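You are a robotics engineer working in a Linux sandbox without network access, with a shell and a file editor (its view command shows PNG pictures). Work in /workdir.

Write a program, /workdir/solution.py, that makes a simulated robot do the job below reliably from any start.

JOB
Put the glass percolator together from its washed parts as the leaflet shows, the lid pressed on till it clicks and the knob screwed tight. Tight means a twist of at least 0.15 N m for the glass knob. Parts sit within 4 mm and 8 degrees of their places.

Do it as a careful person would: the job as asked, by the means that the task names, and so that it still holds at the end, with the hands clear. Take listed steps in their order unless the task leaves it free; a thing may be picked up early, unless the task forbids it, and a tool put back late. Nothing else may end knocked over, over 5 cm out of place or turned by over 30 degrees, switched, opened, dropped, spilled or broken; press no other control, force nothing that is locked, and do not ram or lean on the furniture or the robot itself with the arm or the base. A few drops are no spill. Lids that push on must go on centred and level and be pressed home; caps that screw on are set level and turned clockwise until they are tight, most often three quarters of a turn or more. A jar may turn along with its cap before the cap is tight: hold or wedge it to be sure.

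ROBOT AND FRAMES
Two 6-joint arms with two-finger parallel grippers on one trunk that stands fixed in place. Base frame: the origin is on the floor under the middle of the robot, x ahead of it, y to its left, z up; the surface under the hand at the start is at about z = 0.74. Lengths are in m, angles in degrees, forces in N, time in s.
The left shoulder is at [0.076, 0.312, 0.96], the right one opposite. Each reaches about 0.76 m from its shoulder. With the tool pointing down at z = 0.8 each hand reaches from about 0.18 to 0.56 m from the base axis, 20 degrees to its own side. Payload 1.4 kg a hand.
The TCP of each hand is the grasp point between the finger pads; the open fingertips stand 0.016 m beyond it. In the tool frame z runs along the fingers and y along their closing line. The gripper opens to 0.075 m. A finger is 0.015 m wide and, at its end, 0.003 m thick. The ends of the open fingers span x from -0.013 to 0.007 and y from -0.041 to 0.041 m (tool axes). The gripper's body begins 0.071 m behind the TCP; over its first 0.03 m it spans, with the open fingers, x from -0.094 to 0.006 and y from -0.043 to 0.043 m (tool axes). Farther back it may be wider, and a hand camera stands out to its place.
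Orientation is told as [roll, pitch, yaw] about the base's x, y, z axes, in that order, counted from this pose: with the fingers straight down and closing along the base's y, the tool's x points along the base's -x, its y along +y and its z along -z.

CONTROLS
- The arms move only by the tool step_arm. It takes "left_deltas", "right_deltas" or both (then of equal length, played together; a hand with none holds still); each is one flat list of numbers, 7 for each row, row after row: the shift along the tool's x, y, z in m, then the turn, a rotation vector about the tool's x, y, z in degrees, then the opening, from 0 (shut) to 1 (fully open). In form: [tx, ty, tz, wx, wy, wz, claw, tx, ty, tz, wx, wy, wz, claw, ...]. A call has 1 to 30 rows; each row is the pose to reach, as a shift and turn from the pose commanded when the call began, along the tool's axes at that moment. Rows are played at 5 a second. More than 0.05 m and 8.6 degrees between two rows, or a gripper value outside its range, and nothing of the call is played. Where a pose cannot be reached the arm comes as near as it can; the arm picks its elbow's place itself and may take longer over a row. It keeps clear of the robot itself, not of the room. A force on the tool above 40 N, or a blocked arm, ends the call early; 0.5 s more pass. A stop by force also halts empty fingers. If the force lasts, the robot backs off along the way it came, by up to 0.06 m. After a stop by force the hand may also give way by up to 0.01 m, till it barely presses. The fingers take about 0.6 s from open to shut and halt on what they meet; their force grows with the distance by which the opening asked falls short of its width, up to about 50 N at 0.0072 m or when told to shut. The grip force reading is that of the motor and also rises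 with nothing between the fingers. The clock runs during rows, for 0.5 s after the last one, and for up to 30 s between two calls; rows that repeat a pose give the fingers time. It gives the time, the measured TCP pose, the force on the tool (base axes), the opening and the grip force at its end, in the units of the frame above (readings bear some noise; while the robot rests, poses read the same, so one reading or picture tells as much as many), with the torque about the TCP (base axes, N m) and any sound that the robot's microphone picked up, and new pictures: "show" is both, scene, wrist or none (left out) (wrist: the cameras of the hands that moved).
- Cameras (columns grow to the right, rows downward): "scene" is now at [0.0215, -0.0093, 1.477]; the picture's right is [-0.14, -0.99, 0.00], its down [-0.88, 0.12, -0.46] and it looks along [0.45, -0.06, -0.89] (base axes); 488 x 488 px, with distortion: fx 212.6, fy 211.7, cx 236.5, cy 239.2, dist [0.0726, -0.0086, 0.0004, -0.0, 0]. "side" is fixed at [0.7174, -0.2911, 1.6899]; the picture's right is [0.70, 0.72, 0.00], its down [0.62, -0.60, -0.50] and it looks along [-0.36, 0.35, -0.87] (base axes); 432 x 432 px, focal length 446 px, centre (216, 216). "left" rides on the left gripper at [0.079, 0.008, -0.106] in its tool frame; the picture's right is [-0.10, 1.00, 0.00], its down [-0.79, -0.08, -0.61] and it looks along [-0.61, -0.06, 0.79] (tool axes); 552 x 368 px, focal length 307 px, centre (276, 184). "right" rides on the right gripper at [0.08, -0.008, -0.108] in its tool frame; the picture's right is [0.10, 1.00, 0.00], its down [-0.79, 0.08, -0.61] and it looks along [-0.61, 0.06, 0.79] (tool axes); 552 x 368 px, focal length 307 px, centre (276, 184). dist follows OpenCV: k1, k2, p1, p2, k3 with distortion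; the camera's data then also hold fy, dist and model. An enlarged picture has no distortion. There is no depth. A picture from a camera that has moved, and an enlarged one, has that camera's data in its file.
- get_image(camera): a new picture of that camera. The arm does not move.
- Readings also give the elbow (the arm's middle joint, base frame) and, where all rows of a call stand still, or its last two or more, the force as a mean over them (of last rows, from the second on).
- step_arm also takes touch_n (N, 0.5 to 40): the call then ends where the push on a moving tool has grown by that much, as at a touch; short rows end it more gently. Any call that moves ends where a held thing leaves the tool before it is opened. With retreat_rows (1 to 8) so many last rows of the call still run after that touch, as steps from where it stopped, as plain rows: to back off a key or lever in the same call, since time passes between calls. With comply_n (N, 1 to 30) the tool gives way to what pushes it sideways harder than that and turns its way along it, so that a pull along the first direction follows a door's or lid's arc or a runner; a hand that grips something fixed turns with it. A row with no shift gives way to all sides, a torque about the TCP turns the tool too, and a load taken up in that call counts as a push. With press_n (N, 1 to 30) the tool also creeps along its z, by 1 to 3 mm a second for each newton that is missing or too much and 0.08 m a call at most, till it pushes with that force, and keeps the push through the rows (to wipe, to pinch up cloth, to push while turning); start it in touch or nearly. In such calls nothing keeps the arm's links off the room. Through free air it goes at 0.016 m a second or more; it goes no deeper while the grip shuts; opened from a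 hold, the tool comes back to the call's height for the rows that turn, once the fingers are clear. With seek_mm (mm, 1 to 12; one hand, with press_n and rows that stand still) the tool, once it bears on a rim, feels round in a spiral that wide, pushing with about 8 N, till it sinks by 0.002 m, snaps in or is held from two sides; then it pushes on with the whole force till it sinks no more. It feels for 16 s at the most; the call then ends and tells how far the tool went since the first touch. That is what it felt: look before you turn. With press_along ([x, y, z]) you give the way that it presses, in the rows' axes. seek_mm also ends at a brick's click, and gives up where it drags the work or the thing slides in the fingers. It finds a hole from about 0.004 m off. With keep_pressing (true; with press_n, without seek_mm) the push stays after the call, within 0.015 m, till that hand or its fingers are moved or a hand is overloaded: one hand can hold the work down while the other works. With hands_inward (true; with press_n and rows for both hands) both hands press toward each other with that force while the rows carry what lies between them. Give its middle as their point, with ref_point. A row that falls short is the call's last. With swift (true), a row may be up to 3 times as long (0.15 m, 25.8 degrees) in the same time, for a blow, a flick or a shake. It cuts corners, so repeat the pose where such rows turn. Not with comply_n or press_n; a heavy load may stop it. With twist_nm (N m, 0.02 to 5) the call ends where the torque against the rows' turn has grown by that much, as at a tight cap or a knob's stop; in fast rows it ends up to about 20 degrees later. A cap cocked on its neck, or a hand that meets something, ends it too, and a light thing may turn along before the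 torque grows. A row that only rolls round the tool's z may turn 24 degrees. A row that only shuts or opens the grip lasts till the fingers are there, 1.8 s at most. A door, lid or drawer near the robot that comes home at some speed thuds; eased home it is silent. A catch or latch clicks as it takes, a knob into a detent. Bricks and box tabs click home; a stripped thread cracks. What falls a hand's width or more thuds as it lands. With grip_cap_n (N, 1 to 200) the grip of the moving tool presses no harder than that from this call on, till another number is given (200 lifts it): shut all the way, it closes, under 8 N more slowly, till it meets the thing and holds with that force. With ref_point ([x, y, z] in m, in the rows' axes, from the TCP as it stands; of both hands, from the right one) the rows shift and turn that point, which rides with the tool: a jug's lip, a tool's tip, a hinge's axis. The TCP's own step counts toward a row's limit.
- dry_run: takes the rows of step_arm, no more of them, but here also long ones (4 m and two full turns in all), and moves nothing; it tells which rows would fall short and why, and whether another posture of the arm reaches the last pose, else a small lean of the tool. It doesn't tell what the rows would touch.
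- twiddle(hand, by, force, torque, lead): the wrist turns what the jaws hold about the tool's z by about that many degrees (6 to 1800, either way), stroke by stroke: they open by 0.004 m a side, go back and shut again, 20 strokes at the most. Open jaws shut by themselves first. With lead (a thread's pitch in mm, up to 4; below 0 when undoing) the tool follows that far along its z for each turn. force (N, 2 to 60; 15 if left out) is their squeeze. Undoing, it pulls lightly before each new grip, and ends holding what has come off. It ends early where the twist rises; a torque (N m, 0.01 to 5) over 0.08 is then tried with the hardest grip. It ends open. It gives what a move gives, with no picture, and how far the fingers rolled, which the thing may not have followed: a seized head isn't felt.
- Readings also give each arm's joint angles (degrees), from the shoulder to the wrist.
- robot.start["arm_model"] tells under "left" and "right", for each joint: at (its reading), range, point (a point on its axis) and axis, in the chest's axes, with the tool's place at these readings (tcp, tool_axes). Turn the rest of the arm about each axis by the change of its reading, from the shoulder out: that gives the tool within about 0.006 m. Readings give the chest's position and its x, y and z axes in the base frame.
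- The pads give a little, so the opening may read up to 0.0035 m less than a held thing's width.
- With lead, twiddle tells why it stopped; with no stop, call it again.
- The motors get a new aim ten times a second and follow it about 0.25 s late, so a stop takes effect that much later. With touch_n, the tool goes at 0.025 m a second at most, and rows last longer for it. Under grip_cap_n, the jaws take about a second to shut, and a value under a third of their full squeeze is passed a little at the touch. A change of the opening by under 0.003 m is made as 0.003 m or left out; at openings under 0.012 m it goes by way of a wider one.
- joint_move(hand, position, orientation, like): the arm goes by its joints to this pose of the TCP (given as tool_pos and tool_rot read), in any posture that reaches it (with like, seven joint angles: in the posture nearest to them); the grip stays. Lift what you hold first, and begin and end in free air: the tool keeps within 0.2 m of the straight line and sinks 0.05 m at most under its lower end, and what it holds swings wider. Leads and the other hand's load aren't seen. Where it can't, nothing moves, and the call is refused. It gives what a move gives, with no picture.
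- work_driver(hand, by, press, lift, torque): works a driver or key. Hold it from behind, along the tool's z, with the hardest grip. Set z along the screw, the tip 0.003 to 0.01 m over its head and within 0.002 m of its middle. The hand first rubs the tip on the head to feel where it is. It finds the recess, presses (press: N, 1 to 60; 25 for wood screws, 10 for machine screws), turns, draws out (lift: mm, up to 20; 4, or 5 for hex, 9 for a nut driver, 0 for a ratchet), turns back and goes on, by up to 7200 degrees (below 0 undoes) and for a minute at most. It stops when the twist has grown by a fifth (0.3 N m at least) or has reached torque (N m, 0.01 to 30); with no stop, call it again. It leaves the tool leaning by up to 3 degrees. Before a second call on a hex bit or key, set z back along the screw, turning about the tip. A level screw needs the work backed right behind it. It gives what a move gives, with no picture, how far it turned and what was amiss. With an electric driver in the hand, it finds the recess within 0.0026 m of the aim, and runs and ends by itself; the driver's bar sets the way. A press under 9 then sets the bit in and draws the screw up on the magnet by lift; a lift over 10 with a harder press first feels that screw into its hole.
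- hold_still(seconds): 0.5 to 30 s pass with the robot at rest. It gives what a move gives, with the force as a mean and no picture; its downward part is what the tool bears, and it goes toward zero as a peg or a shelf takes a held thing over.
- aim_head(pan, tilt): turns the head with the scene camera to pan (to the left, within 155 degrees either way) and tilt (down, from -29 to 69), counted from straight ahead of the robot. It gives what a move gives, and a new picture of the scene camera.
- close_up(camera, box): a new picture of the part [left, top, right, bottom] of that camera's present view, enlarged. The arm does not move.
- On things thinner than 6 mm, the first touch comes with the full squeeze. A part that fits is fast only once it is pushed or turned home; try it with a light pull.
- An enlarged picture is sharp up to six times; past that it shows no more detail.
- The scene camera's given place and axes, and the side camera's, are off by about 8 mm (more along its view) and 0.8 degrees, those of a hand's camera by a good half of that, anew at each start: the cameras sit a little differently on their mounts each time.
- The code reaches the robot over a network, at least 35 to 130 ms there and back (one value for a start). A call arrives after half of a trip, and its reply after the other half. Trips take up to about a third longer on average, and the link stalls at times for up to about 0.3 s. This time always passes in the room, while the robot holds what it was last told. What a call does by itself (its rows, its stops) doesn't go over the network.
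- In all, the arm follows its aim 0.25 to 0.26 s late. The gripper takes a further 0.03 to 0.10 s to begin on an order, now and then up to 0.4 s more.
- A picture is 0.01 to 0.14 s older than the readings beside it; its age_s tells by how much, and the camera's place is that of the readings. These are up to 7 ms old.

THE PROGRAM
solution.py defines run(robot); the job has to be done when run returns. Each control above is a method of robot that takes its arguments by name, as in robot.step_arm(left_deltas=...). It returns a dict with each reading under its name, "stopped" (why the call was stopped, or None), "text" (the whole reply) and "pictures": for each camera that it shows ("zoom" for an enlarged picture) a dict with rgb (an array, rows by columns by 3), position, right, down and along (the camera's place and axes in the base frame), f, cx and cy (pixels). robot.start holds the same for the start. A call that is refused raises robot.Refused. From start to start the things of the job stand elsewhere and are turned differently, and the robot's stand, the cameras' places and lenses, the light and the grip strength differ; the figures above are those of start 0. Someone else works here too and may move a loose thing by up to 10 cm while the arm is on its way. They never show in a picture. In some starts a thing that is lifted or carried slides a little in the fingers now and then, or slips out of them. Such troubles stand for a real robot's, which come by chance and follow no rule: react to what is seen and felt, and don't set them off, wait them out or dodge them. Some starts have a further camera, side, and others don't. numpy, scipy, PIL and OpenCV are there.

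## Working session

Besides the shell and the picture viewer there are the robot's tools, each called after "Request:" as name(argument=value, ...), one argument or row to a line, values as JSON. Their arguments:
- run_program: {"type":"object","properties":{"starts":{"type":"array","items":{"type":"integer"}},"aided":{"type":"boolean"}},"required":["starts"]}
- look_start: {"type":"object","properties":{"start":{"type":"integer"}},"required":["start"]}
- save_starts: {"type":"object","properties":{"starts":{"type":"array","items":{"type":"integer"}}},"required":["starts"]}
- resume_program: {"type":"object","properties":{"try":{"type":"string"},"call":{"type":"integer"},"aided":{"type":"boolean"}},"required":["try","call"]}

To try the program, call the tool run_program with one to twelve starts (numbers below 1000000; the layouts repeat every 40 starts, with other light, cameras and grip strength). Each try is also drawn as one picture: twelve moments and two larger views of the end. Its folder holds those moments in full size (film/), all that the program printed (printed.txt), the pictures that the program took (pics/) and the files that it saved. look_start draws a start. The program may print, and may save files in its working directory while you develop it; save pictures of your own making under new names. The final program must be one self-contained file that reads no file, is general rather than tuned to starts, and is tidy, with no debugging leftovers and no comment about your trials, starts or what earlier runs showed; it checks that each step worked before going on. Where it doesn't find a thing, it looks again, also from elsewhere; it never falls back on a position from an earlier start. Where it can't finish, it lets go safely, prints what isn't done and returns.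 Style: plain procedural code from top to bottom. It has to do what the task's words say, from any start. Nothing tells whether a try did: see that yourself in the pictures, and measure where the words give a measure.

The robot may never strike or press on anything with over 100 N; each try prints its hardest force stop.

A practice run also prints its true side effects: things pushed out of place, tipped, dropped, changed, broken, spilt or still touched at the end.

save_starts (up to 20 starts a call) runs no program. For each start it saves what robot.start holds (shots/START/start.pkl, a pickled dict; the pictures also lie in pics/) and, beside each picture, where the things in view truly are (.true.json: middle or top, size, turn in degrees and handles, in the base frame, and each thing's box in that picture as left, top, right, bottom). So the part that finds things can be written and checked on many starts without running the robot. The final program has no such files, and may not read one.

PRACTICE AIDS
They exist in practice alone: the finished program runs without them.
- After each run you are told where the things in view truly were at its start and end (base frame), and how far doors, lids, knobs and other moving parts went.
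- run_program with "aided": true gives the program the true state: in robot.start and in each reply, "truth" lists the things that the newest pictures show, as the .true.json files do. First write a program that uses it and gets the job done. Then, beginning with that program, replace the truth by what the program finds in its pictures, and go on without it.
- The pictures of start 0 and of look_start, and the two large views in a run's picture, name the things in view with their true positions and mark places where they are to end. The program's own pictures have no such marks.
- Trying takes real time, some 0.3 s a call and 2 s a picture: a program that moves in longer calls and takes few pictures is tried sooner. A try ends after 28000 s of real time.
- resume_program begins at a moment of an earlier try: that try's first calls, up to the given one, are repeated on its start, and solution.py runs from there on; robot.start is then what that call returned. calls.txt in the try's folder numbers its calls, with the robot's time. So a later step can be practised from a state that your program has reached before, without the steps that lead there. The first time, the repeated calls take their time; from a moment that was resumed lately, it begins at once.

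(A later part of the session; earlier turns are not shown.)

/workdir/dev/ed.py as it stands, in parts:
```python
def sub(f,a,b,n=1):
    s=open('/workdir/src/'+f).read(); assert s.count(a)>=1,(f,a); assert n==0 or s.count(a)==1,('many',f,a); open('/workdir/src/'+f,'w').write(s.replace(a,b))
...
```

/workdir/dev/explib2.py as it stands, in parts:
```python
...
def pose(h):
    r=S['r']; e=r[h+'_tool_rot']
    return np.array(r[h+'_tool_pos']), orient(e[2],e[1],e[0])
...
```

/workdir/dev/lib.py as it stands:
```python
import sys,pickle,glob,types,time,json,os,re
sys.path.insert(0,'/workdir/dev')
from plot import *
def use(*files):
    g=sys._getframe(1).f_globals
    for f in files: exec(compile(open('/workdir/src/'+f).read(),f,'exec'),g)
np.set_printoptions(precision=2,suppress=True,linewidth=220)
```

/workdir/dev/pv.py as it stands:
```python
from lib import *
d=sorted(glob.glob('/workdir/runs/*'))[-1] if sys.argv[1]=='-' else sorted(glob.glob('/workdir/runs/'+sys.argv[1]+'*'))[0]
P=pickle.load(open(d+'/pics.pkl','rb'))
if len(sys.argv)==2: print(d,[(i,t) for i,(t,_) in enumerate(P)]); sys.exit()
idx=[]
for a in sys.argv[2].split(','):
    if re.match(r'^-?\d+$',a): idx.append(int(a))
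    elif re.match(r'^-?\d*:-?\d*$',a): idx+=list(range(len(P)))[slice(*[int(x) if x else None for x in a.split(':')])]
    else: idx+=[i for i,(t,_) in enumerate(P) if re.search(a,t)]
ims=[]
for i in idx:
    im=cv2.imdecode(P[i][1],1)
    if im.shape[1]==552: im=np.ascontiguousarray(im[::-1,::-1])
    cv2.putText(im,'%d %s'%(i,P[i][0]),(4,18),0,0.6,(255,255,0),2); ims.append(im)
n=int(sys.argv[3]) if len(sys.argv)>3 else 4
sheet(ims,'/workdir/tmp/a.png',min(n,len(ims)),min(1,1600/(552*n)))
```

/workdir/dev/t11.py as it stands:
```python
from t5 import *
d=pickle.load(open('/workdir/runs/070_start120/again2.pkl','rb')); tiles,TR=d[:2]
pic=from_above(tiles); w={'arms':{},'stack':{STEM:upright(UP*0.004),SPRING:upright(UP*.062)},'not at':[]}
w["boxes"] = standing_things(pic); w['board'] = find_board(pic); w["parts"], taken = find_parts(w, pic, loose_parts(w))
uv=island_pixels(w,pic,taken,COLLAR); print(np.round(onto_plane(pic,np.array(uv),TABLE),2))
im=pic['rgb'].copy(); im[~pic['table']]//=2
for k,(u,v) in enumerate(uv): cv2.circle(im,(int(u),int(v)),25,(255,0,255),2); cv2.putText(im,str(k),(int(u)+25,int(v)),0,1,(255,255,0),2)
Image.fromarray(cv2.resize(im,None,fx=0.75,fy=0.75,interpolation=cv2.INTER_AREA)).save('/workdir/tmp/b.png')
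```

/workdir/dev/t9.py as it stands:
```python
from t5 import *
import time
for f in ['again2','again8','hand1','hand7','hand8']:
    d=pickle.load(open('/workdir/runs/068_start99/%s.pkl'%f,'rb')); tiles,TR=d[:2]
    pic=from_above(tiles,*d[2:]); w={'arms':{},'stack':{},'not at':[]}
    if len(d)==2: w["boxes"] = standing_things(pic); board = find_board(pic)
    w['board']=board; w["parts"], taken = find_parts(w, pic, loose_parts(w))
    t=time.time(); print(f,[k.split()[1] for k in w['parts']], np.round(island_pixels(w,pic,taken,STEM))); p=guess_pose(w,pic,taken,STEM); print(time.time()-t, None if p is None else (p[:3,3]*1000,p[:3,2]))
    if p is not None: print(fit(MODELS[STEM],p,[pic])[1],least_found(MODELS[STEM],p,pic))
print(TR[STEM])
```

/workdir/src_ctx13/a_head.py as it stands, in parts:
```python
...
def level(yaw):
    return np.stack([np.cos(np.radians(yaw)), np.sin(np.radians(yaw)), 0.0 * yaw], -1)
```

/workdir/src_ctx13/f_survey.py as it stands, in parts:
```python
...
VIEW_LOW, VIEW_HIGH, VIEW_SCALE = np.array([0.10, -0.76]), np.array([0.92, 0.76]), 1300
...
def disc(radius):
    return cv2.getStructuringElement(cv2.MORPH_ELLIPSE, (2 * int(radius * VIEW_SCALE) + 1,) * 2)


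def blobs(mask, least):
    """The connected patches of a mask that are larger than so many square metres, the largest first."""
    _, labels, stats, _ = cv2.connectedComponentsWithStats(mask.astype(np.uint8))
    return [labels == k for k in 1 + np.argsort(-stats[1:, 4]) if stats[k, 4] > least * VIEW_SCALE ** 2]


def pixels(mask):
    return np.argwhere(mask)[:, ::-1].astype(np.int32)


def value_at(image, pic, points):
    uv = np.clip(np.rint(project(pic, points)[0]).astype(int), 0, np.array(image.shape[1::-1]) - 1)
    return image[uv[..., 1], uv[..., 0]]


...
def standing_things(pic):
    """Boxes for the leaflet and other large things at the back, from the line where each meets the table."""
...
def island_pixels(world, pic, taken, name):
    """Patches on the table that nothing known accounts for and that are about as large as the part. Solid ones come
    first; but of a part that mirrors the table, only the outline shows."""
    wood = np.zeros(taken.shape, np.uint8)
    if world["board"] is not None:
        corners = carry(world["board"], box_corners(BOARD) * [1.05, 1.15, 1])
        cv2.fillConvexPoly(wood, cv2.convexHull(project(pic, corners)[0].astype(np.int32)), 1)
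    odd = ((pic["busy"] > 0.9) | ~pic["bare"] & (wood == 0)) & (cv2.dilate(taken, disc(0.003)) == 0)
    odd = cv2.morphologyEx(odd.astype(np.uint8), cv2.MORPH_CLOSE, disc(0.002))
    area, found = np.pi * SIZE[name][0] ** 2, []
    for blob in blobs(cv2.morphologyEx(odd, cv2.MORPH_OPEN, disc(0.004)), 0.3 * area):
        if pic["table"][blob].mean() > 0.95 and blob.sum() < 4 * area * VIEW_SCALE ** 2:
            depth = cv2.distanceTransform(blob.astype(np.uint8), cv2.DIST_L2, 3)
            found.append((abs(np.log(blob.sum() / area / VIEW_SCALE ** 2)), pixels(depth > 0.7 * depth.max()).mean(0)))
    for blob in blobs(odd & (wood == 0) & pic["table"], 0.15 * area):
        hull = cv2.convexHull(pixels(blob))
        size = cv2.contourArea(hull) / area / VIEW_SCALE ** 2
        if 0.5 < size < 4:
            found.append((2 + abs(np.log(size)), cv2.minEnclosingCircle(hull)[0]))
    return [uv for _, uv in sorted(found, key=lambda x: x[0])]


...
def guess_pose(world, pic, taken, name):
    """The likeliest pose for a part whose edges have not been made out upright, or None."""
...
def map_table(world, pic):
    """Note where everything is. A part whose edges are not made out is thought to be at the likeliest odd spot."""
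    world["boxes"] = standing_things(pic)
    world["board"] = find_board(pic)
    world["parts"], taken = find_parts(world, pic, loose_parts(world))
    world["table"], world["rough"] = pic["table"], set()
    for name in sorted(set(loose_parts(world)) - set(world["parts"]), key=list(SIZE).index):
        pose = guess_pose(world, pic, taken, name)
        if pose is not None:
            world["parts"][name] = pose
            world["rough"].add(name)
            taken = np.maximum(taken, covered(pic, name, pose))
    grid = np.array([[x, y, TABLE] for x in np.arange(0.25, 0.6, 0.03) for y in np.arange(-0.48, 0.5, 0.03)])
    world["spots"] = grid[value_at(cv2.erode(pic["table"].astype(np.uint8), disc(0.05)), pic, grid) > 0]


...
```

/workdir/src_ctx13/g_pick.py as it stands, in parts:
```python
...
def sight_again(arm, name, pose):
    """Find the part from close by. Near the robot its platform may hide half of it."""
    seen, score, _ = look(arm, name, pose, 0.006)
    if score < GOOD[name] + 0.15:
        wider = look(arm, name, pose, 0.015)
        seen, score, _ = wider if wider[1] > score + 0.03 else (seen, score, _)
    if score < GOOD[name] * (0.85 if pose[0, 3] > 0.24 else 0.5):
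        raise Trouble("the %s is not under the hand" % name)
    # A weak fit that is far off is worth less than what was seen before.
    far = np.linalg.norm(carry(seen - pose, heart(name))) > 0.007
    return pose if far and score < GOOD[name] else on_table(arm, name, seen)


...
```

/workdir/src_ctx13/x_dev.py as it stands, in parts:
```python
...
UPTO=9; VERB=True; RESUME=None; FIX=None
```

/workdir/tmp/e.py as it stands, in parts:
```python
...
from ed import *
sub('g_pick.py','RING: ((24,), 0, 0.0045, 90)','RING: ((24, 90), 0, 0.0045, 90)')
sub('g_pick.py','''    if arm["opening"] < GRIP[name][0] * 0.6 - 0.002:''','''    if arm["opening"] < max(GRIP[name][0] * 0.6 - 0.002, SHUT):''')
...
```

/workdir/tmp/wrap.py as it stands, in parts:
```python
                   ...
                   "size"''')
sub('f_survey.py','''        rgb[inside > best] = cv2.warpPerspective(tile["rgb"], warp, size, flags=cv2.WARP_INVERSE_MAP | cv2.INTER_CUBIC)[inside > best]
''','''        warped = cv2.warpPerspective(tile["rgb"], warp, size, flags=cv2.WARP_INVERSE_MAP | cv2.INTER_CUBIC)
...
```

View /workdir/tmp/b.png

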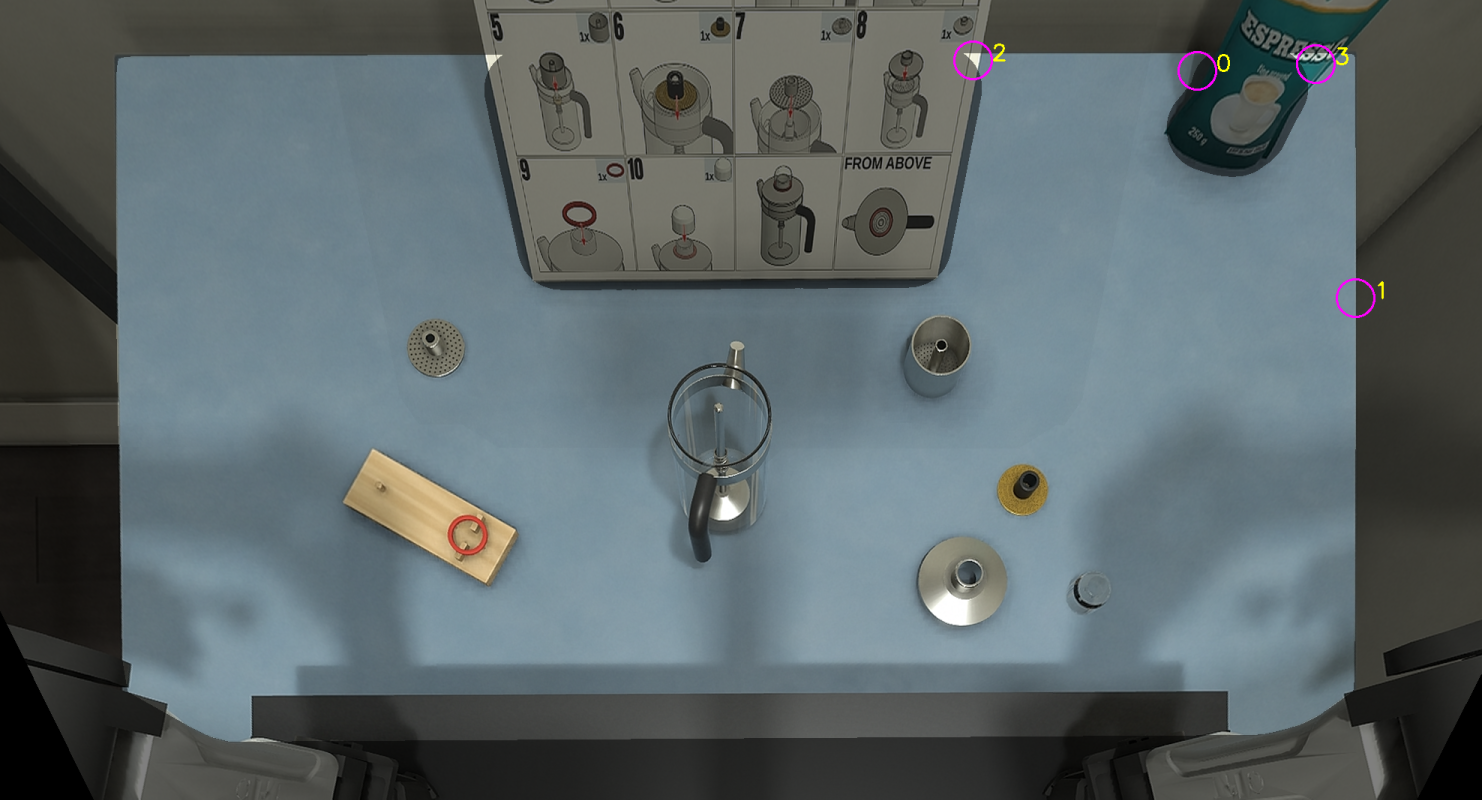

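```bash
cd /workdir; python3 dev/pv.py 070_start120 37,38,39,46,48,52,62,64,65,66,67,69 4
```

```text
(no output)
```

View /workdir/tmp/a.png

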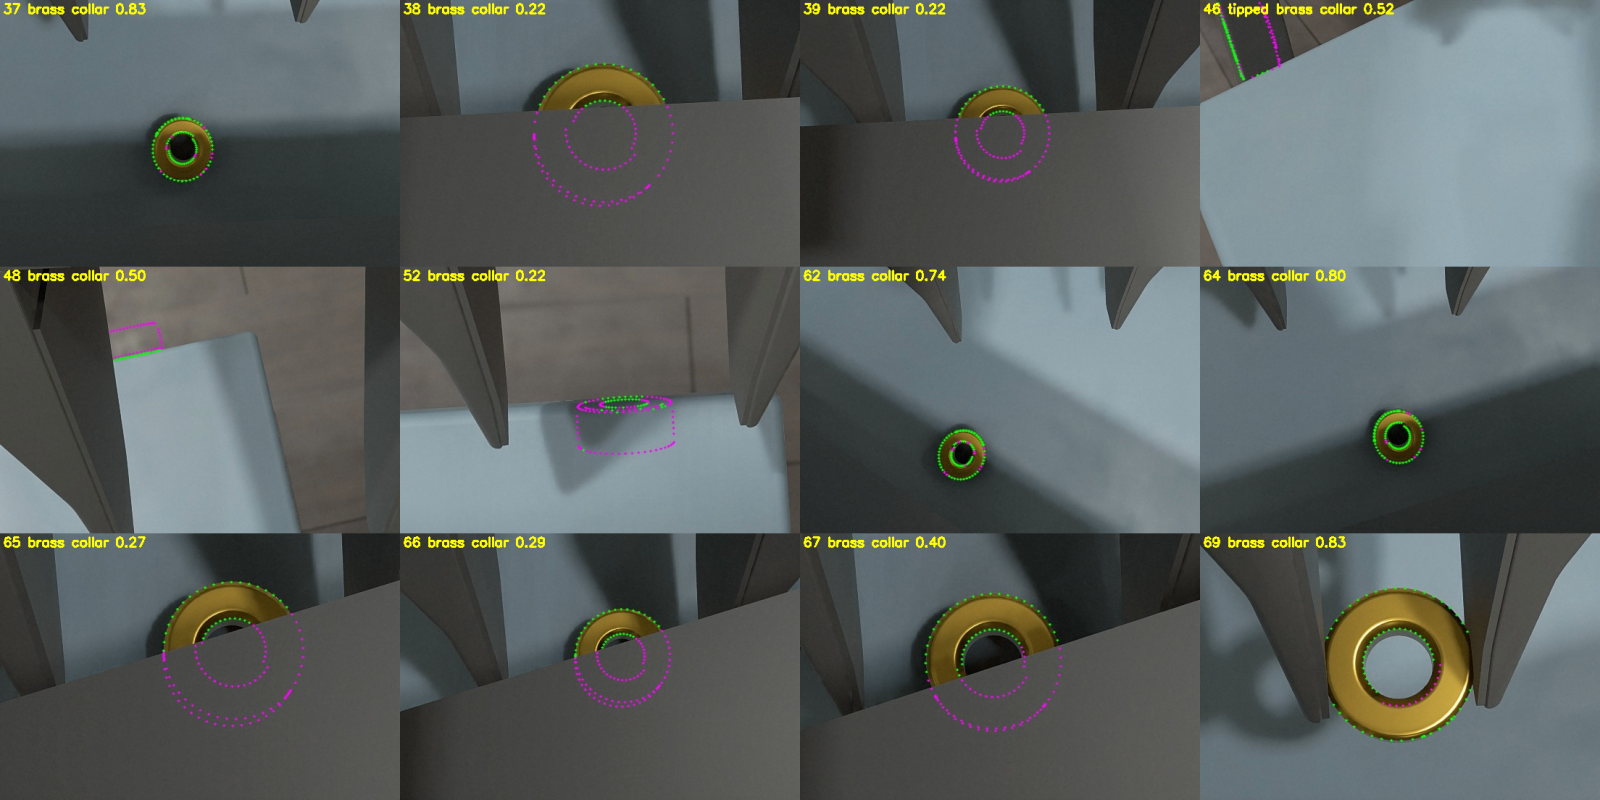

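```bash
cd /workdir/dev; python3 - <<'E'
from ed import *
sub('f_survey.py',"""    for blob in blobs(odd & (wood == 0) & pic["table"], 0.15 * area):
        hull = cv2.convexHull(pixels(blob))
        size = cv2.contourArea(hull) / area / VIEW_SCALE ** 2
        if 0.5 < size < 4:
""","""    inland = cv2.erode(pic["table"].astype(np.uint8), disc(0.012)) > 0
    for blob in blobs(odd & (wood == 0) & pic["table"], 0.15 * area) if name == world["handled"] else ():
        hull = cv2.convexHull(pixels(blob))
        size = cv2.contourArea(hull) / area / VIEW_SCALE ** 2
        if 0.5 < size < 4 and inland[blob].mean() > 0.7:
""")
sub('f_survey.py',"first; but of a part that mirrors the table, only the outline shows.","first; but of a fallen part that mirrors the table, only the outline shows.")
sub('f_survey.py','''    """Note where everything is. A part whose edges are not made out is thought to be at the likeliest odd spot."""
    world["boxes"] = standing_things(pic)
''','''    """Note where everything is. A part whose edges are not made out is thought to be where it was last seen,
    if that place is hidden, or else at the likeliest odd spot."""
    around = 0.02 * level(np.arange(0, 360, 30))
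    hidden = {name: pose for name, pose in world["parts"].items()
              if name not in world["rough"] and value_at(pic["bare"], pic, pose[:3, 3] + around).mean() < 0.4}
    world["boxes"] = standing_things(pic)
''')
sub('f_survey.py',"""        pose = guess_pose(world, pic, taken, name)
        if pose is not None:
            world["parts"][name] = pose
""","""        pose = hidden[name] if name in hidden else guess_pose(world, pic, taken, name)
        if pose is not None:
            world["parts"][name] = pose
""")
sub('g_pick.py',"(0.85 if pose[0, 3] > 0.24 else 0.5)","(0.85 if pose[0, 3] > 0.24 else 0.35)")
E
sed -i "s/w={'arms':{},'stack':{},'not at':\[\]}/w={'arms':{},'stack':{},'not at':[],'handled':STEM}/" t9.py; sed -i "s/'not at':\[\]}/'not at':[],'handled':COLLAR}/" t11.py; python3 t9.py; python3 t11.py
```

```text
again2 ['pot', 'lid', 'ring', 'filter', 'knob', 'basket', 'collar', 'plate', 'stem'] [[662. 388.]]
0.9580972194671631 (array([552.01, 239.17, 767.89]), array([ 0.98,  0.09, -0.17]))
0.557183293489727 0.33021589216989294
again8 ['pot', 'lid', 'ring', 'filter', 'knob', 'basket', 'collar', 'plate'] [[661. 390.]]
1.0570154190063477 (array([552.1 , 239.2 , 767.89]), array([ 0.98,  0.09, -0.17]))
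0.5459419743751771 0.33923368003249027
hand1 [] []
0.1069028377532959 None
hand7 ['plate', 'collar'] [[1006.  462.]
 [ 993.  638.]]
1.8462703227996826 (array([550.66,  -3.16, 740.  ]), array([0., 0., 1.]))
0.041814697567040676 0.004879256832819583
hand8 ['plate'] [[585. 711.]
 [660. 382.]]
1.856250286102295 (array([555.23, 241.55, 767.89]), array([ 0.98,  0.11, -0.17]))
0.4032949183622733 0.1080505076166568
{'name': 'pump stem', 'centre': [0.641, 0.242, 0.756], 'size': [0.056, 0.056, 0.142], 'yaw': -89.0, 'tilt': 100, 'foot_top_z': [0.708, 0.804]}Traceback (most recent call last):
  File "/workdir/dev/t11.py", line 5, in <module>
    uv=island_pixels(w,pic,taken,COLLAR); print(np.round(onto_plane(pic,np.array(uv),TABLE),2))
                                                         ~~~~~~~~~~^^^^^^^^^^^^^^^^^^^^^^^^
  File "d_vision.py", line 31, in onto_plane
  File "d_vision.py", line 26, in ray
ValueError: operands could not be broadcast together with shapes (0,) (2,) 
```

```bash
cd /workdir; cat > src/y_t.py <<'E'
RESUME=('070_start120',100); UPTO=3
def FIX(w,robot):
    w['stale']=True
E
dev/b.sh x_dev.py y_t.py; sed -n 98,102p runs/070_start120/calls.txt
```

```text
98 151.4 s close_up
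99 151.6 s close_up
100 151.8 s close_up
101 161.2 s step_arm
102 163.7 s step_arm
```

Request:
resume_program(
  try="070_start120",
  call=100,
  aided=true,
)

```text
start 120: the program ran to its end; ended at 310 s after 95 calls; force stops 0; side effects: none; picture: runs/071_start120/film.png
truly, at the start (base frame, m): percolator pot middle [0.388, 0.02, 0.806], turned 166.0 degrees; pump stem middle [0.416, 0.143, 0.811], turned 78.0 degrees; basket spring middle [0.271, 0.243, 0.749], turned -130.0 degrees; brass collar middle [0.175, 0.295, 0.744], turned 72.0 degrees; coffee basket middle [0.529, -0.203, 0.758], turned -54.0 degrees; mesh filter middle [0.402, -0.297, 0.75], turned -68.0 degrees; spreader plate middle [0.552, 0.316, 0.748], turned 95.0 degrees; sealing ring middle [0.348, 0.277, 0.762], turned -120.0 degrees; pot lid middle [0.304, -0.231, 0.756], turned -94.0 degrees; glass knob middle [0.291, -0.362, 0.754], turned 110.0 degrees; draining board middle [0.373, 0.32, 0.75], turned -120.0 degrees
truly, at the end (base frame, m): percolator pot middle [0.388, 0.02, 0.806], turned 166.0 degrees; pump stem middle [0.399, 0.017, 0.815], turned 77.0 degrees; basket spring middle [0.398, 0.017, 0.811], turned -125.0 degrees; brass collar middle [0.398, 0.017, 0.824], turned 51.0 degrees; coffee basket middle [0.529, -0.203, 0.758], turned -54.0 degrees; mesh filter middle [0.402, -0.297, 0.75], turned -68.0 degrees; spreader plate middle [0.552, 0.316, 0.748], turned 95.0 degrees; sealing ring middle [0.348, 0.277, 0.762], turned -120.0 degrees; pot lid middle [0.304, -0.231, 0.756], turned -94.0 degrees; glass knob middle [0.291, -0.362, 0.754], turned 110.0 degrees; draining board middle [0.373, 0.32, 0.75], turned -120.0 degrees
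giving up: upto
not done: coffee basket, mesh filter, spreader plate, pot lid, sealing ring, glass knob
END 216s [('stem', 4, 0), ('spring', 62, 0), ('collar', 80, 0), ('basket', 0, 0), ('filter', 0, 0), ('plate', 0, 0), ('lid', 0, 0), ('ring', 20, 0), ('knob', 0, 0)]
```

```bash
cd /workdir; echo > src/y_t.py; dev/b.sh x_dev.py y_t.py; rm -rf src_ctx13; cp -r src src_ctx13; df -h /workdir | tail -1; du -sh runs
```

```text
/dev/vda        252G   20G   63G  24% /
17G	runs
```

Request:
run_program(
  starts=[125,127,128,129,130,131,132,133],
  aided=true,
)

```text
start 125: the program ran to its end; ended at 1249 s after 858 calls; force stops 0; side effects: none; picture: runs/072_start125/film.png
truly, at the start (base frame, m): percolator pot middle [0.41, -0.095, 0.806], turned 132.0 degrees; pump stem middle [0.554, 0.238, 0.811], turned 39.0 degrees; basket spring middle [0.49, 0.363, 0.749], turned -40.0 degrees; brass collar middle [0.311, 0.1, 0.744], turned -126.0 degrees; coffee basket middle [0.599, -0.046, 0.758], turned 125.0 degrees; mesh filter middle [0.494, -0.328, 0.75], turned 159.0 degrees; spreader plate middle [0.411, 0.087, 0.748], turned -53.0 degrees; sealing ring middle [0.43, 0.211, 0.762], turned -92.0 degrees; pot lid middle [0.61, -0.232, 0.756], turned 18.0 degrees; glass knob middle [0.308, -0.285, 0.754], turned 121.0 degrees; draining board middle [0.431, 0.261, 0.75], turned -92.0 degrees
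truly, at the end (base frame, m): percolator pot middle [0.406, -0.094, 0.806], turned 124.0 degrees; pump stem middle [0.412, -0.105, 0.815], turned -11.0 degrees; basket spring middle [0.412, -0.105, 0.811], turned -104.0 degrees; brass collar middle [0.412, -0.104, 0.824], turned -130.0 degrees; coffee basket middle [0.412, -0.105, 0.847], turned 121.0 degrees; spreader plate middle [0.412, -0.105, 0.872], turned -65.0 degrees; sealing ring middle [0.413, -0.105, 0.885], turned -161.0 degrees; pot lid middle [0.413, -0.105, 0.881], turned 24.0 degrees; glass knob middle [0.413, -0.105, 0.901], turned 77.0 degrees
coffee basket: the right arm stopped: stopped in row 8 (right hand): the held thing left the tool; the commanded pose is now the measured one
sealing ring: the left arm stopped: stopped in row 6 (left hand): the held thing left the tool; the commanded pose is now the measured one
The percolator is put together.
END 1451s [('stem', 4, 0), ('spring', 62, 0), ('collar', 80, 0), ('basket', 89, 0), ('filter', 91, 0), ('plate', 125, 0), ('lid', 125, 0), ('ring', 143, 0), ('knob', 147, 0)]

start 127: the program ran to its end; ended at 1010 s after 716 calls; force stops 0; side effects: none; picture: runs/072_start127/film.png
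truly, at the start (base frame, m): percolator pot middle [0.423, -0.08, 0.806], turned -91.0 degrees; pump stem middle [0.282, -0.124, 0.811], turned -168.0 degrees; basket spring middle [0.289, 0.15, 0.749], turned 12.0 degrees; brass collar middle [0.517, 0.204, 0.744], turned -1.0 degrees; coffee basket middle [0.529, -0.003, 0.758], turned 154.0 degrees; mesh filter middle [0.543, -0.374, 0.75], turned 1.0 degrees; spreader plate middle [0.279, -0.02, 0.748], turned -54.0 degrees; sealing ring middle [0.412, 0.101, 0.762], turned -77.0 degrees; pot lid middle [0.385, -0.306, 0.756], turned -178.0 degrees; glass knob middle [0.585, -0.241, 0.754], turned -122.0 degrees; draining board middle [0.4, 0.15, 0.75], turned -77.0 degrees
truly, at the end (base frame, m): percolator pot middle [0.423, -0.081, 0.806], turned -92.0 degrees; pump stem middle [0.423, -0.068, 0.815], turned 170.0 degrees; coffee basket middle [0.423, -0.068, 0.847], turned 140.0 degrees; mesh filter middle [0.423, -0.068, 0.841], turned 71.0 degrees; spreader plate middle [0.424, -0.068, 0.872], turned -90.0 degrees; sealing ring middle [0.423, -0.068, 0.885], turned -128.0 degrees; pot lid middle [0.423, -0.068, 0.881], turned -160.0 degrees; glass knob middle [0.423, -0.068, 0.901], turned -121.0 degrees
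The percolator is put together.
END 1320s [('stem', 4, 0), ('spring', 62, 0), ('collar', 80, 0), ('basket', 89, 0), ('filter', 91, 0), ('plate', 125, 0), ('lid', 125, 0), ('ring', 143, 0), ('knob', 147, 0)]

start 128: the program ran to its end; ended at 1272 s after 837 calls; force stops 0; side effects: none; picture: runs/072_start128/film.png
truly, at the start (base frame, m): percolator pot middle [0.405, -0.186, 0.806], turned 128.0 degrees; pump stem middle [0.368, -0.015, 0.811], turned 109.0 degrees; basket spring middle [0.346, 0.291, 0.749], turned 111.0 degrees; brass collar middle [0.539, 0.216, 0.744], turned 88.0 degrees; coffee basket middle [0.422, -0.355, 0.758], turned -87.0 degrees; mesh filter middle [0.259, -0.147, 0.75], turned 49.0 degrees; spreader plate middle [0.478, 0.212, 0.748], turned 159.0 degrees; sealing ring middle [0.355, 0.074, 0.762], turned -84.0 degrees; pot lid middle [0.23, -0.345, 0.756], turned -6.0 degrees; glass knob middle [0.334, -0.522, 0.754], turned 118.0 degrees; draining board middle [0.35, 0.124, 0.75], turned -84.0 degrees
truly, at the end (base frame, m): percolator pot middle [0.403, -0.187, 0.806], turned 127.0 degrees; pump stem middle [0.409, -0.197, 0.815], turned 82.0 degrees; brass collar middle [0.41, -0.197, 0.824], turned -32.0 degrees; coffee basket middle [0.409, -0.197, 0.847], turned -134.0 degrees; mesh filter middle [0.409, -0.197, 0.841], turned -20.0 degrees; spreader plate middle [0.41, -0.197, 0.872], turned 114.0 degrees; sealing ring middle [0.411, -0.198, 0.885], turned -90.0 degrees; pot lid middle [0.411, -0.197, 0.881], turned 13.0 degrees; glass knob middle [0.411, -0.197, 0.901], turned 151.0 degrees
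basket spring: the basket spring is not where it was
coffee basket: the right arm stopped: stopped in row 10 (right hand): the held thing left the tool; the commanded pose is now the measured one
The percolator is put together.
END 1477s [('stem', 4, 0), ('spring', 62, 0), ('collar', 80, 0), ('basket', 89, 0), ('filter', 91, 0), ('plate', 125, 0), ('lid', 125, 0), ('ring', 143, 0), ('knob', 147, 0)]

start 129: the program ran to its end; ended at 1103 s after 781 calls; force stops 0; side effects: none; picture: runs/072_start129/film.png
truly, at the start (base frame, m): percolator pot middle [0.405, 0.044, 0.806], turned 110.0 degrees; pump stem middle [0.551, 0.446, 0.811], turned 37.0 degrees; basket spring middle [0.525, 0.285, 0.749], turned -32.0 degrees; brass collar middle [0.507, 0.186, 0.744], turned -110.0 degrees; coffee basket middle [0.59, -0.173, 0.758], turned 92.0 degrees; mesh filter middle [0.457, -0.357, 0.75], turned -76.0 degrees; spreader plate middle [0.459, 0.27, 0.748], turned -102.0 degrees; sealing ring middle [0.302, 0.234, 0.762], turned -122.0 degrees; pot lid middle [0.311, -0.166, 0.756], turned 162.0 degrees; glass knob middle [0.542, 0.002, 0.754], turned 85.0 degrees; draining board middle [0.328, 0.276, 0.75], turned -122.0 degrees
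truly, at the end (base frame, m): percolator pot middle [0.405, 0.043, 0.806], turned 105.0 degrees; pump stem middle [0.407, 0.031, 0.815], turned -36.0 degrees; basket spring middle [0.406, 0.031, 0.811], turned -88.0 degrees; brass collar middle [0.407, 0.031, 0.824], turned -168.0 degrees; coffee basket middle [0.406, 0.031, 0.847], turned 102.0 degrees; mesh filter middle [0.407, 0.031, 0.841], turned -45.0 degrees; spreader plate middle [0.407, 0.031, 0.872], turned -140.0 degrees; sealing ring middle [0.408, 0.03, 0.885], turned -134.0 degrees; pot lid middle [0.408, 0.031, 0.881], turned 167.0 degrees; glass knob middle [0.408, 0.031, 0.901], turned 53.0 degrees; draining board middle [0.328, 0.277, 0.75], turned -123.0 degrees
The percolator is put together.
END 1358s [('stem', 4, 0), ('spring', 62, 0), ('collar', 80, 0), ('basket', 89, 0), ('filter', 91, 0), ('plate', 125, 0), ('lid', 125, 0), ('ring', 143, 0), ('knob', 147, 0)]

start 130: the program ran to its end; ended at 1362 s after 957 calls; force stops 0; side effects: none; picture: runs/072_start130/film.png
truly, at the start (base frame, m): percolator pot middle [0.44, -0.02, 0.806], turned 113.0 degrees; pump stem middle [0.206, 0.272, 0.811], turned 140.0 degrees; basket spring middle [0.264, 0.538, 0.749], turned -60.0 degrees; brass collar middle [0.378, 0.319, 0.744], turned -177.0 degrees; coffee basket middle [0.502, 0.133, 0.758], turned -116.0 degrees; mesh filter middle [0.687, 0.103, 0.75], turned -66.0 degrees; spreader plate middle [0.526, 0.312, 0.748], turned -80.0 degrees; sealing ring middle [0.202, 0.395, 0.762], turned -33.0 degrees; pot lid middle [0.331, 0.229, 0.756], turned -15.0 degrees; glass knob middle [0.723, 0.179, 0.754], turned -81.0 degrees; draining board middle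 [0.159, 0.421, 0.75], turned -33.0 degrees; leaflet middle [0.588, 0.48, 0.873], turned -43.0 degrees
truly, at the end (base frame, m): percolator pot middle [0.44, -0.018, 0.806], turned 106.0 degrees; pump stem middle [0.443, -0.03, 0.815], turned 65.0 degrees; basket spring middle [0.442, -0.029, 0.811], turned 157.0 degrees; brass collar middle [0.443, -0.03, 0.824], turned 104.0 degrees; coffee basket middle [0.443, -0.029, 0.847], turned -143.0 degrees; mesh filter middle [0.443, -0.029, 0.841], turned -95.0 degrees; spreader plate middle [0.443, -0.029, 0.872], turned -125.0 degrees; sealing ring middle [0.444, -0.031, 0.885], turned -129.0 degrees; pot lid middle [0.444, -0.03, 0.881], turned -31.0 degrees; glass knob middle [0.444, -0.03, 0.901], turned -148.0 degrees; draining board middle [0.159, 0.414, 0.75], turned -34.0 degrees
pump stem: the pump stem is not in the fingers
mesh filter: the mesh filter is not where it was
sealing ring: the sealing ring is not in the fingers
glass knob: the glass knob is not where it was
glass knob: the glass knob is not where it was
The percolator is put together.
END 1511s [('stem', 4, 0), ('spring', 62, 0), ('collar', 80, 0), ('basket', 89, 0), ('filter', 91, 0), ('plate', 125, 0), ('lid', 125, 0), ('ring', 143, 0), ('knob', 147, 0)]

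start 131: the program ran to its end; ended at 973 s after 712 calls; force stops 0; side effects: none; picture: runs/072_start131/film.png
truly, at the start (base frame, m): percolator pot middle [0.408, 0.129, 0.806], turned -36.0 degrees; pump stem middle [0.598, 0.121, 0.811], turned 73.0 degrees; basket spring middle [0.378, 0.336, 0.761], turned 53.0 degrees; brass collar middle [0.563, 0.461, 0.744], turned 107.0 degrees; coffee basket middle [0.426, -0.259, 0.758], turned -5.0 degrees; mesh filter middle [0.574, -0.167, 0.75], turned 102.0 degrees; spreader plate middle [0.545, 0.274, 0.748], turned -166.0 degrees; sealing ring middle [0.374, 0.287, 0.762], turned -128.0 degrees; pot lid middle [0.483, -0.055, 0.756], turned -20.0 degrees; glass knob middle [0.49, -0.337, 0.754], turned 145.0 degrees; draining board middle [0.405, 0.327, 0.75], turned -128.0 degrees
truly, at the end (base frame, m): percolator pot middle [0.407, 0.129, 0.806], turned -38.0 degrees; pump stem middle [0.396, 0.137, 0.815], turned 63.0 degrees; basket spring middle [0.395, 0.137, 0.811], turned -57.0 degrees; brass collar middle [0.396, 0.137, 0.824], turned 60.0 degrees; coffee basket middle [0.395, 0.136, 0.847], turned 40.0 degrees; mesh filter middle [0.395, 0.136, 0.841], turned 139.0 degrees; spreader plate middle [0.396, 0.136, 0.872], turned 169.0 degrees; sealing ring middle [0.397, 0.138, 0.885], turned -136.0 degrees; pot lid middle [0.397, 0.137, 0.881], turned -19.0 degrees; glass knob middle [0.397, 0.137, 0.901], turned 178.0 degrees; draining board middle [0.405, 0.326, 0.75], turned -128.0 degrees
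The percolator is put together.
END 1285s [('stem', 4, 0), ('spring', 62, 0), ('collar', 80, 0), ('basket', 89, 0), ('filter', 91, 0), ('plate', 125, 0), ('lid', 125, 0), ('ring', 143, 0), ('knob', 147, 0)]

start 132: the program ran to its end; ended at 950 s after 668 calls; force stops 0; side effects: none; picture: runs/072_start132/film.png
truly, at the start (base frame, m): percolator pot middle [0.505, -0.167, 0.806], turned -35.0 degrees; pump stem middle [0.323, -0.146, 0.811], turned 176.0 degrees; basket spring middle [0.472, 0.078, 0.749], turned 113.0 degrees; brass collar middle [0.593, 0.09, 0.744], turned -58.0 degrees; coffee basket middle [0.33, -0.239, 0.758], turned 148.0 degrees; mesh filter middle [0.538, -0.347, 0.75], turned 85.0 degrees; spreader plate middle [0.384, -0.02, 0.748], turned 124.0 degrees; sealing ring middle [0.33, 0.104, 0.762], turned -74.0 degrees; pot lid middle [0.309, -0.403, 0.756], turned -59.0 degrees; glass knob middle [0.428, -0.44, 0.754], turned 17.0 degrees; draining board middle [0.317, 0.152, 0.75], turned -74.0 degrees
truly, at the end (base frame, m): percolator pot middle [0.5, -0.17, 0.806], turned -43.0 degrees; pump stem middle [0.49, -0.162, 0.815], turned 154.0 degrees; basket spring middle [0.49, -0.162, 0.811], turned 34.0 degrees; brass collar middle [0.49, -0.162, 0.824], turned -127.0 degrees; coffee basket middle [0.49, -0.162, 0.847], turned 143.0 degrees; mesh filter middle [0.49, -0.161, 0.841], turned 86.0 degrees; spreader plate middle [0.49, -0.161, 0.872], turned 92.0 degrees; sealing ring middle [0.491, -0.161, 0.885], turned -102.0 degrees; pot lid middle [0.491, -0.162, 0.881], turned -19.0 degrees; glass knob middle [0.491, -0.162, 0.901], turned 29.0 degrees
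The percolator is put together.
END 1235s [('stem', 4, 0), ('spring', 62, 0), ('collar', 80, 0), ('basket', 89, 0), ('filter', 91, 0), ('plate', 125, 0), ('lid', 125, 0), ('ring', 143, 0), ('knob', 147, 0)]

start 133: the program ran to its end; ended at 1064 s after 704 calls; force stops 0; side effects: none; picture: runs/072_start133/film.png
truly, at the start (base frame, m): percolator pot middle [0.481, -0.051, 0.806], turned 31.0 degrees; pump stem middle [0.494, 0.257, 0.811], turned 156.0 degrees; basket spring middle [0.361, 0.082, 0.749], turned -98.0 degrees; brass collar middle [0.508, 0.115, 0.744], turned 17.0 degrees; coffee basket middle [0.386, -0.563, 0.758], turned -139.0 degrees; mesh filter middle [0.404, -0.362, 0.75], turned -146.0 degrees; spreader plate middle [0.601, 0.127, 0.748], turned 130.0 degrees; sealing ring middle [0.345, 0.148, 0.762], turned -107.0 degrees; pot lid middle [0.402, -0.233, 0.756], turned 163.0 degrees; glass knob middle [0.387, -0.447, 0.754], turned -163.0 degrees; draining board middle [0.36, 0.196, 0.75], turned -107.0 degrees
truly, at the end (base frame, m): percolator pot middle [0.48, -0.052, 0.806], turned 29.0 degrees; pump stem middle [0.468, -0.059, 0.815], turned 119.0 degrees; basket spring middle [0.468, -0.059, 0.811], turned -164.0 degrees; brass collar middle [0.468, -0.059, 0.824], turned 2.0 degrees; coffee basket middle [0.467, -0.059, 0.847], turned -73.0 degrees; mesh filter middle [0.466, -0.059, 0.841], turned -107.0 degrees; spreader plate middle [0.467, -0.059, 0.872], turned 104.0 degrees; sealing ring middle [0.468, -0.058, 0.885], turned -155.0 degrees; pot lid middle [0.469, -0.058, 0.881], turned 166.0 degrees; glass knob middle [0.469, -0.058, 0.901], turned -150.0 degrees; draining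 board middle [0.36, 0.196, 0.75], turned -107.0 degrees
The percolator is put together.
END 1289s [('stem', 4, 0), ('spring', 62, 0), ('collar', 80, 0), ('basket', 89, 0), ('filter', 91, 0), ('plate', 125, 0), ('lid', 125, 0), ('ring', 143, 0), ('knob', 147, 0)]
```

```bash
cd /workdir; grep -v "stacked\| line \|hand view\|twist\| err \|fitted\|entered\|lowered\|released\|look percolator" runs/072_start130/log.txt | grep -B7 -A4 "PRINT.*not" | cut -c1-210 | head -80
```

```text
   look pump stem s0.53 d [ -6.78 -13.97  -5.14] tilt [-3.47  0.17]
  22 route stem cost=3.57 left=0.0 yaw=74.7 pitch=-40.0 goal=0.0
   look pump stem s0.74 d [-13.33 -24.22  -3.54] tilt [4.18 0.82]
   look pump stem s0.16 d [  4.64   3.31 -12.02] tilt [0.77 2.86]
   look pump stem s0.36 d [-9.22  5.64  0.58] tilt [-4.17  2.21]
   look pump stem s0.23 d [-5.71  5.18  1.65] tilt [-5.47  2.1 ]
   look pump stem s0.25 d [  9.33  14.58 -18.98] tilt [0.39 8.04]
PRINT 39 pump stem: the pump stem is not in the fingers
  40 trouble stem  true-pot [-239.61  303.86] z 0 tilt 0 | bel [-198.8   314.56   61.8 ] F [-1.  0. -0.]
survey {'pot': [15.0, -1.0, 0.0], 'lid': [18.0, 8.0, 0.0], 'knob': [30.0, 0.0, 0.0], 'basket': [20.0, 3.0, 0.0], 'collar': [20.0, 10.0, 0.0], 'stem': [15.0, 11.0, 0.0], 'filter': [27.0, -1.0, 0.0], 'plate': [27
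  55 route stem cost=3.51 left=0.0 yaw=89.69 pitch=-40.0 goal=0.0
   look pump stem s0.65 d [-1.95 -1.66  1.98] tilt [0.31 0.01]
--
   look coffee basket s0.81 d [ 0.04 -0.04 -0.02] tilt [ 0.14 -0.4 ]
   look coffee basket s0.80 d [-0.    0.01  0.01] tilt [ 0.25 -0.32]
   look coffee basket s0.80 d [-0.  0.  0.] tilt [-0.   -0.17]
   look coffee basket s0.81 d [-0.    0.    0.01] tilt [ 0.04 -0.19]
STATE 257 mesh filter
  257 route filter cost=4.74 left=1.0 yaw=-16.84 pitch=-46.0 goal=[  0.58   0.12   0.74 -19.08 -46.  ]
   look mesh filter s0.22 d [-9.63  0.19 22.68] tilt [-2.69  1.09]
PRINT 259 mesh filter: the mesh filter is not where it was
  260 trouble filter  true-pot [296.39 107.86] z 0 tilt 0 F [-3.  2.  1.]
survey {'pot': [15.0, -1.0, 0.0], 'lid': [18.0, 8.0, 0.0], 'knob': [30.0, 0.0, 0.0], 'plate': [27.0, 8.0, 0.0], 'filter': [29.0, -2.0, 0.0], 'ring': [17.0, 14.0, 0.0]}
  273 route filter drag=-0.77 left=1.0 how=[-107.59  -58.  ] shift=[-0.08  0.    0.  ]
   look mesh filter s0.90 d [-18.52  -1.43  11.62] tilt [-2.56 -0.15]
--
   look pot lid s0.68 d [-0.39 -0.8  -0.5 ] tilt [0.27 0.08]
STATE 437 sealing ring
  437 route ring cost=6.48 left=1.0 yaw=34.52 pitch=20.0 goal=[ 0.37  0.36  0.74 10.97 20.  ]
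   look sealing ring s0.92 d [ 4.23 -5.39  1.81] tilt [ 1.05 -0.01]
   look sealing ring s0.80 d [-0.6   0.1  -0.57] tilt [ 0.67 -0.68]
   look sealing ring s0.35 d [ 2.93 -2.29  5.4 ] tilt [ 7.58 -7.49]
   look sealing ring s0.40 d [ 2.98 -2.26  5.34] tilt [ 6.73 -8.54]
PRINT 472 sealing ring: the sealing ring is not in the fingers
  473 trouble ring  true-pot [-237.61  424.86] z 11 tilt 22 | bel [-198.75  435.71   68.84] F [-1. -1. -1.]
survey {'pot': [16.0, -3.0, 0.0], 'knob': [30.0, 0.0, 0.0], 'ring': [19.0, 20.0, 9.0]}
  486 route ring cost=6.64 left=1.0 yaw=19.49 pitch=10.0 goal=[ 0.37  0.33  0.74 -9.46 10.  ]
   look sealing ring s0.45 d [  4.16  -6.46 -15.69] tilt [ 4.92 -9.83]
--
   look glass knob s0.42 d [-0.14 -0.25  0.07] tilt [-0.22 -0.08]
   look glass knob s0.44 d [ 0.01 -0.29  0.07] tilt [-0.46 -0.12]
  581 dragged knob  true-pot [279.39 209.86] z 0 tilt 0 F [1. 0. 1.] yaws [-81.0, -11.0, 113.0]
  582 route knob cost=1.19 left=1.0 yaw=-44.29 pitch=-34.0 goal=0.0
   look glass knob s0.08 d [ 21.6    9.12 -21.12] tilt [-5.79 -4.  ]
  tipped glass knob s0.06 at [686.64 154.21 717.7 ] axis [-0.02 -0.01  1.  ]
  tipped glass knob s0.07 at [674.68 164.14 728.57] axis [ 0. -0.  1.]
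PRINT 586 glass knob: the glass knob is not where it was
  587 trouble knob  true-pot [279.39 209.86] z 0 tilt 0 F [-0. -0.  1.] yaws [-81.0, -11.0, 113.0]
survey {'pot': [16.0, -3.0, 0.0], 'knob': [30.0, 1.0, 0.0]}
  600 route knob drag=-5.91 left=1.0 how=[ 20.17 -58.  ] shift=[-0.07 -0.04  0.  ]
   look glass knob s0.48 d [-13.56  -2.82   9.39] tilt [-2.64  0.25]
--
   look glass knob s0.50 d [ 2.01  0.7  -0.48] tilt [-0.48 -1.24]
   look glass knob s0.52 d [ 2.17  0.67 -0.53] tilt [-0.55 -1.12]
  617 dragged knob  true-pot [279.39 209.86] z 0 tilt 0 F [-1.  1. -1.] yaws [-81.0, -11.0, 113.0]
  618 route knob cost=1.48 left=1.0 yaw=-13.43 pitch=-28.0 goal=0.0
   look glass knob s0.10 d [ 14.77 -12.73 -33.35] tilt [3.07 4.54]
  tipped glass knob s0.13 at [676.13 174.46 777.86] axis [-0.16 -0.99 -0.04]
  tipped glass knob s0.06 at [719.66 151.86 726.22] axis [0.01 0.01 1.  ]
PRINT 622 glass knob: the glass knob is not where it was
  623 trouble knob  true-pot [279.39 209.86] z 0 tilt 0 F [1. 1. 0.] yaws [-81.0, -11.0, 113.0]
survey {'pot': [16.0, -3.0, 0.0], 'knob': [30.0, 1.0, 0.0]}
  636 route knob drag=-5.69 left=1.0 how=[-54.81 -58.  ] shift=[-0.07 -0.04  0.  ]
   look glass knob s0.45 d [-12.74  -3.59   9.76] tilt [-2.28 -2.64]
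```

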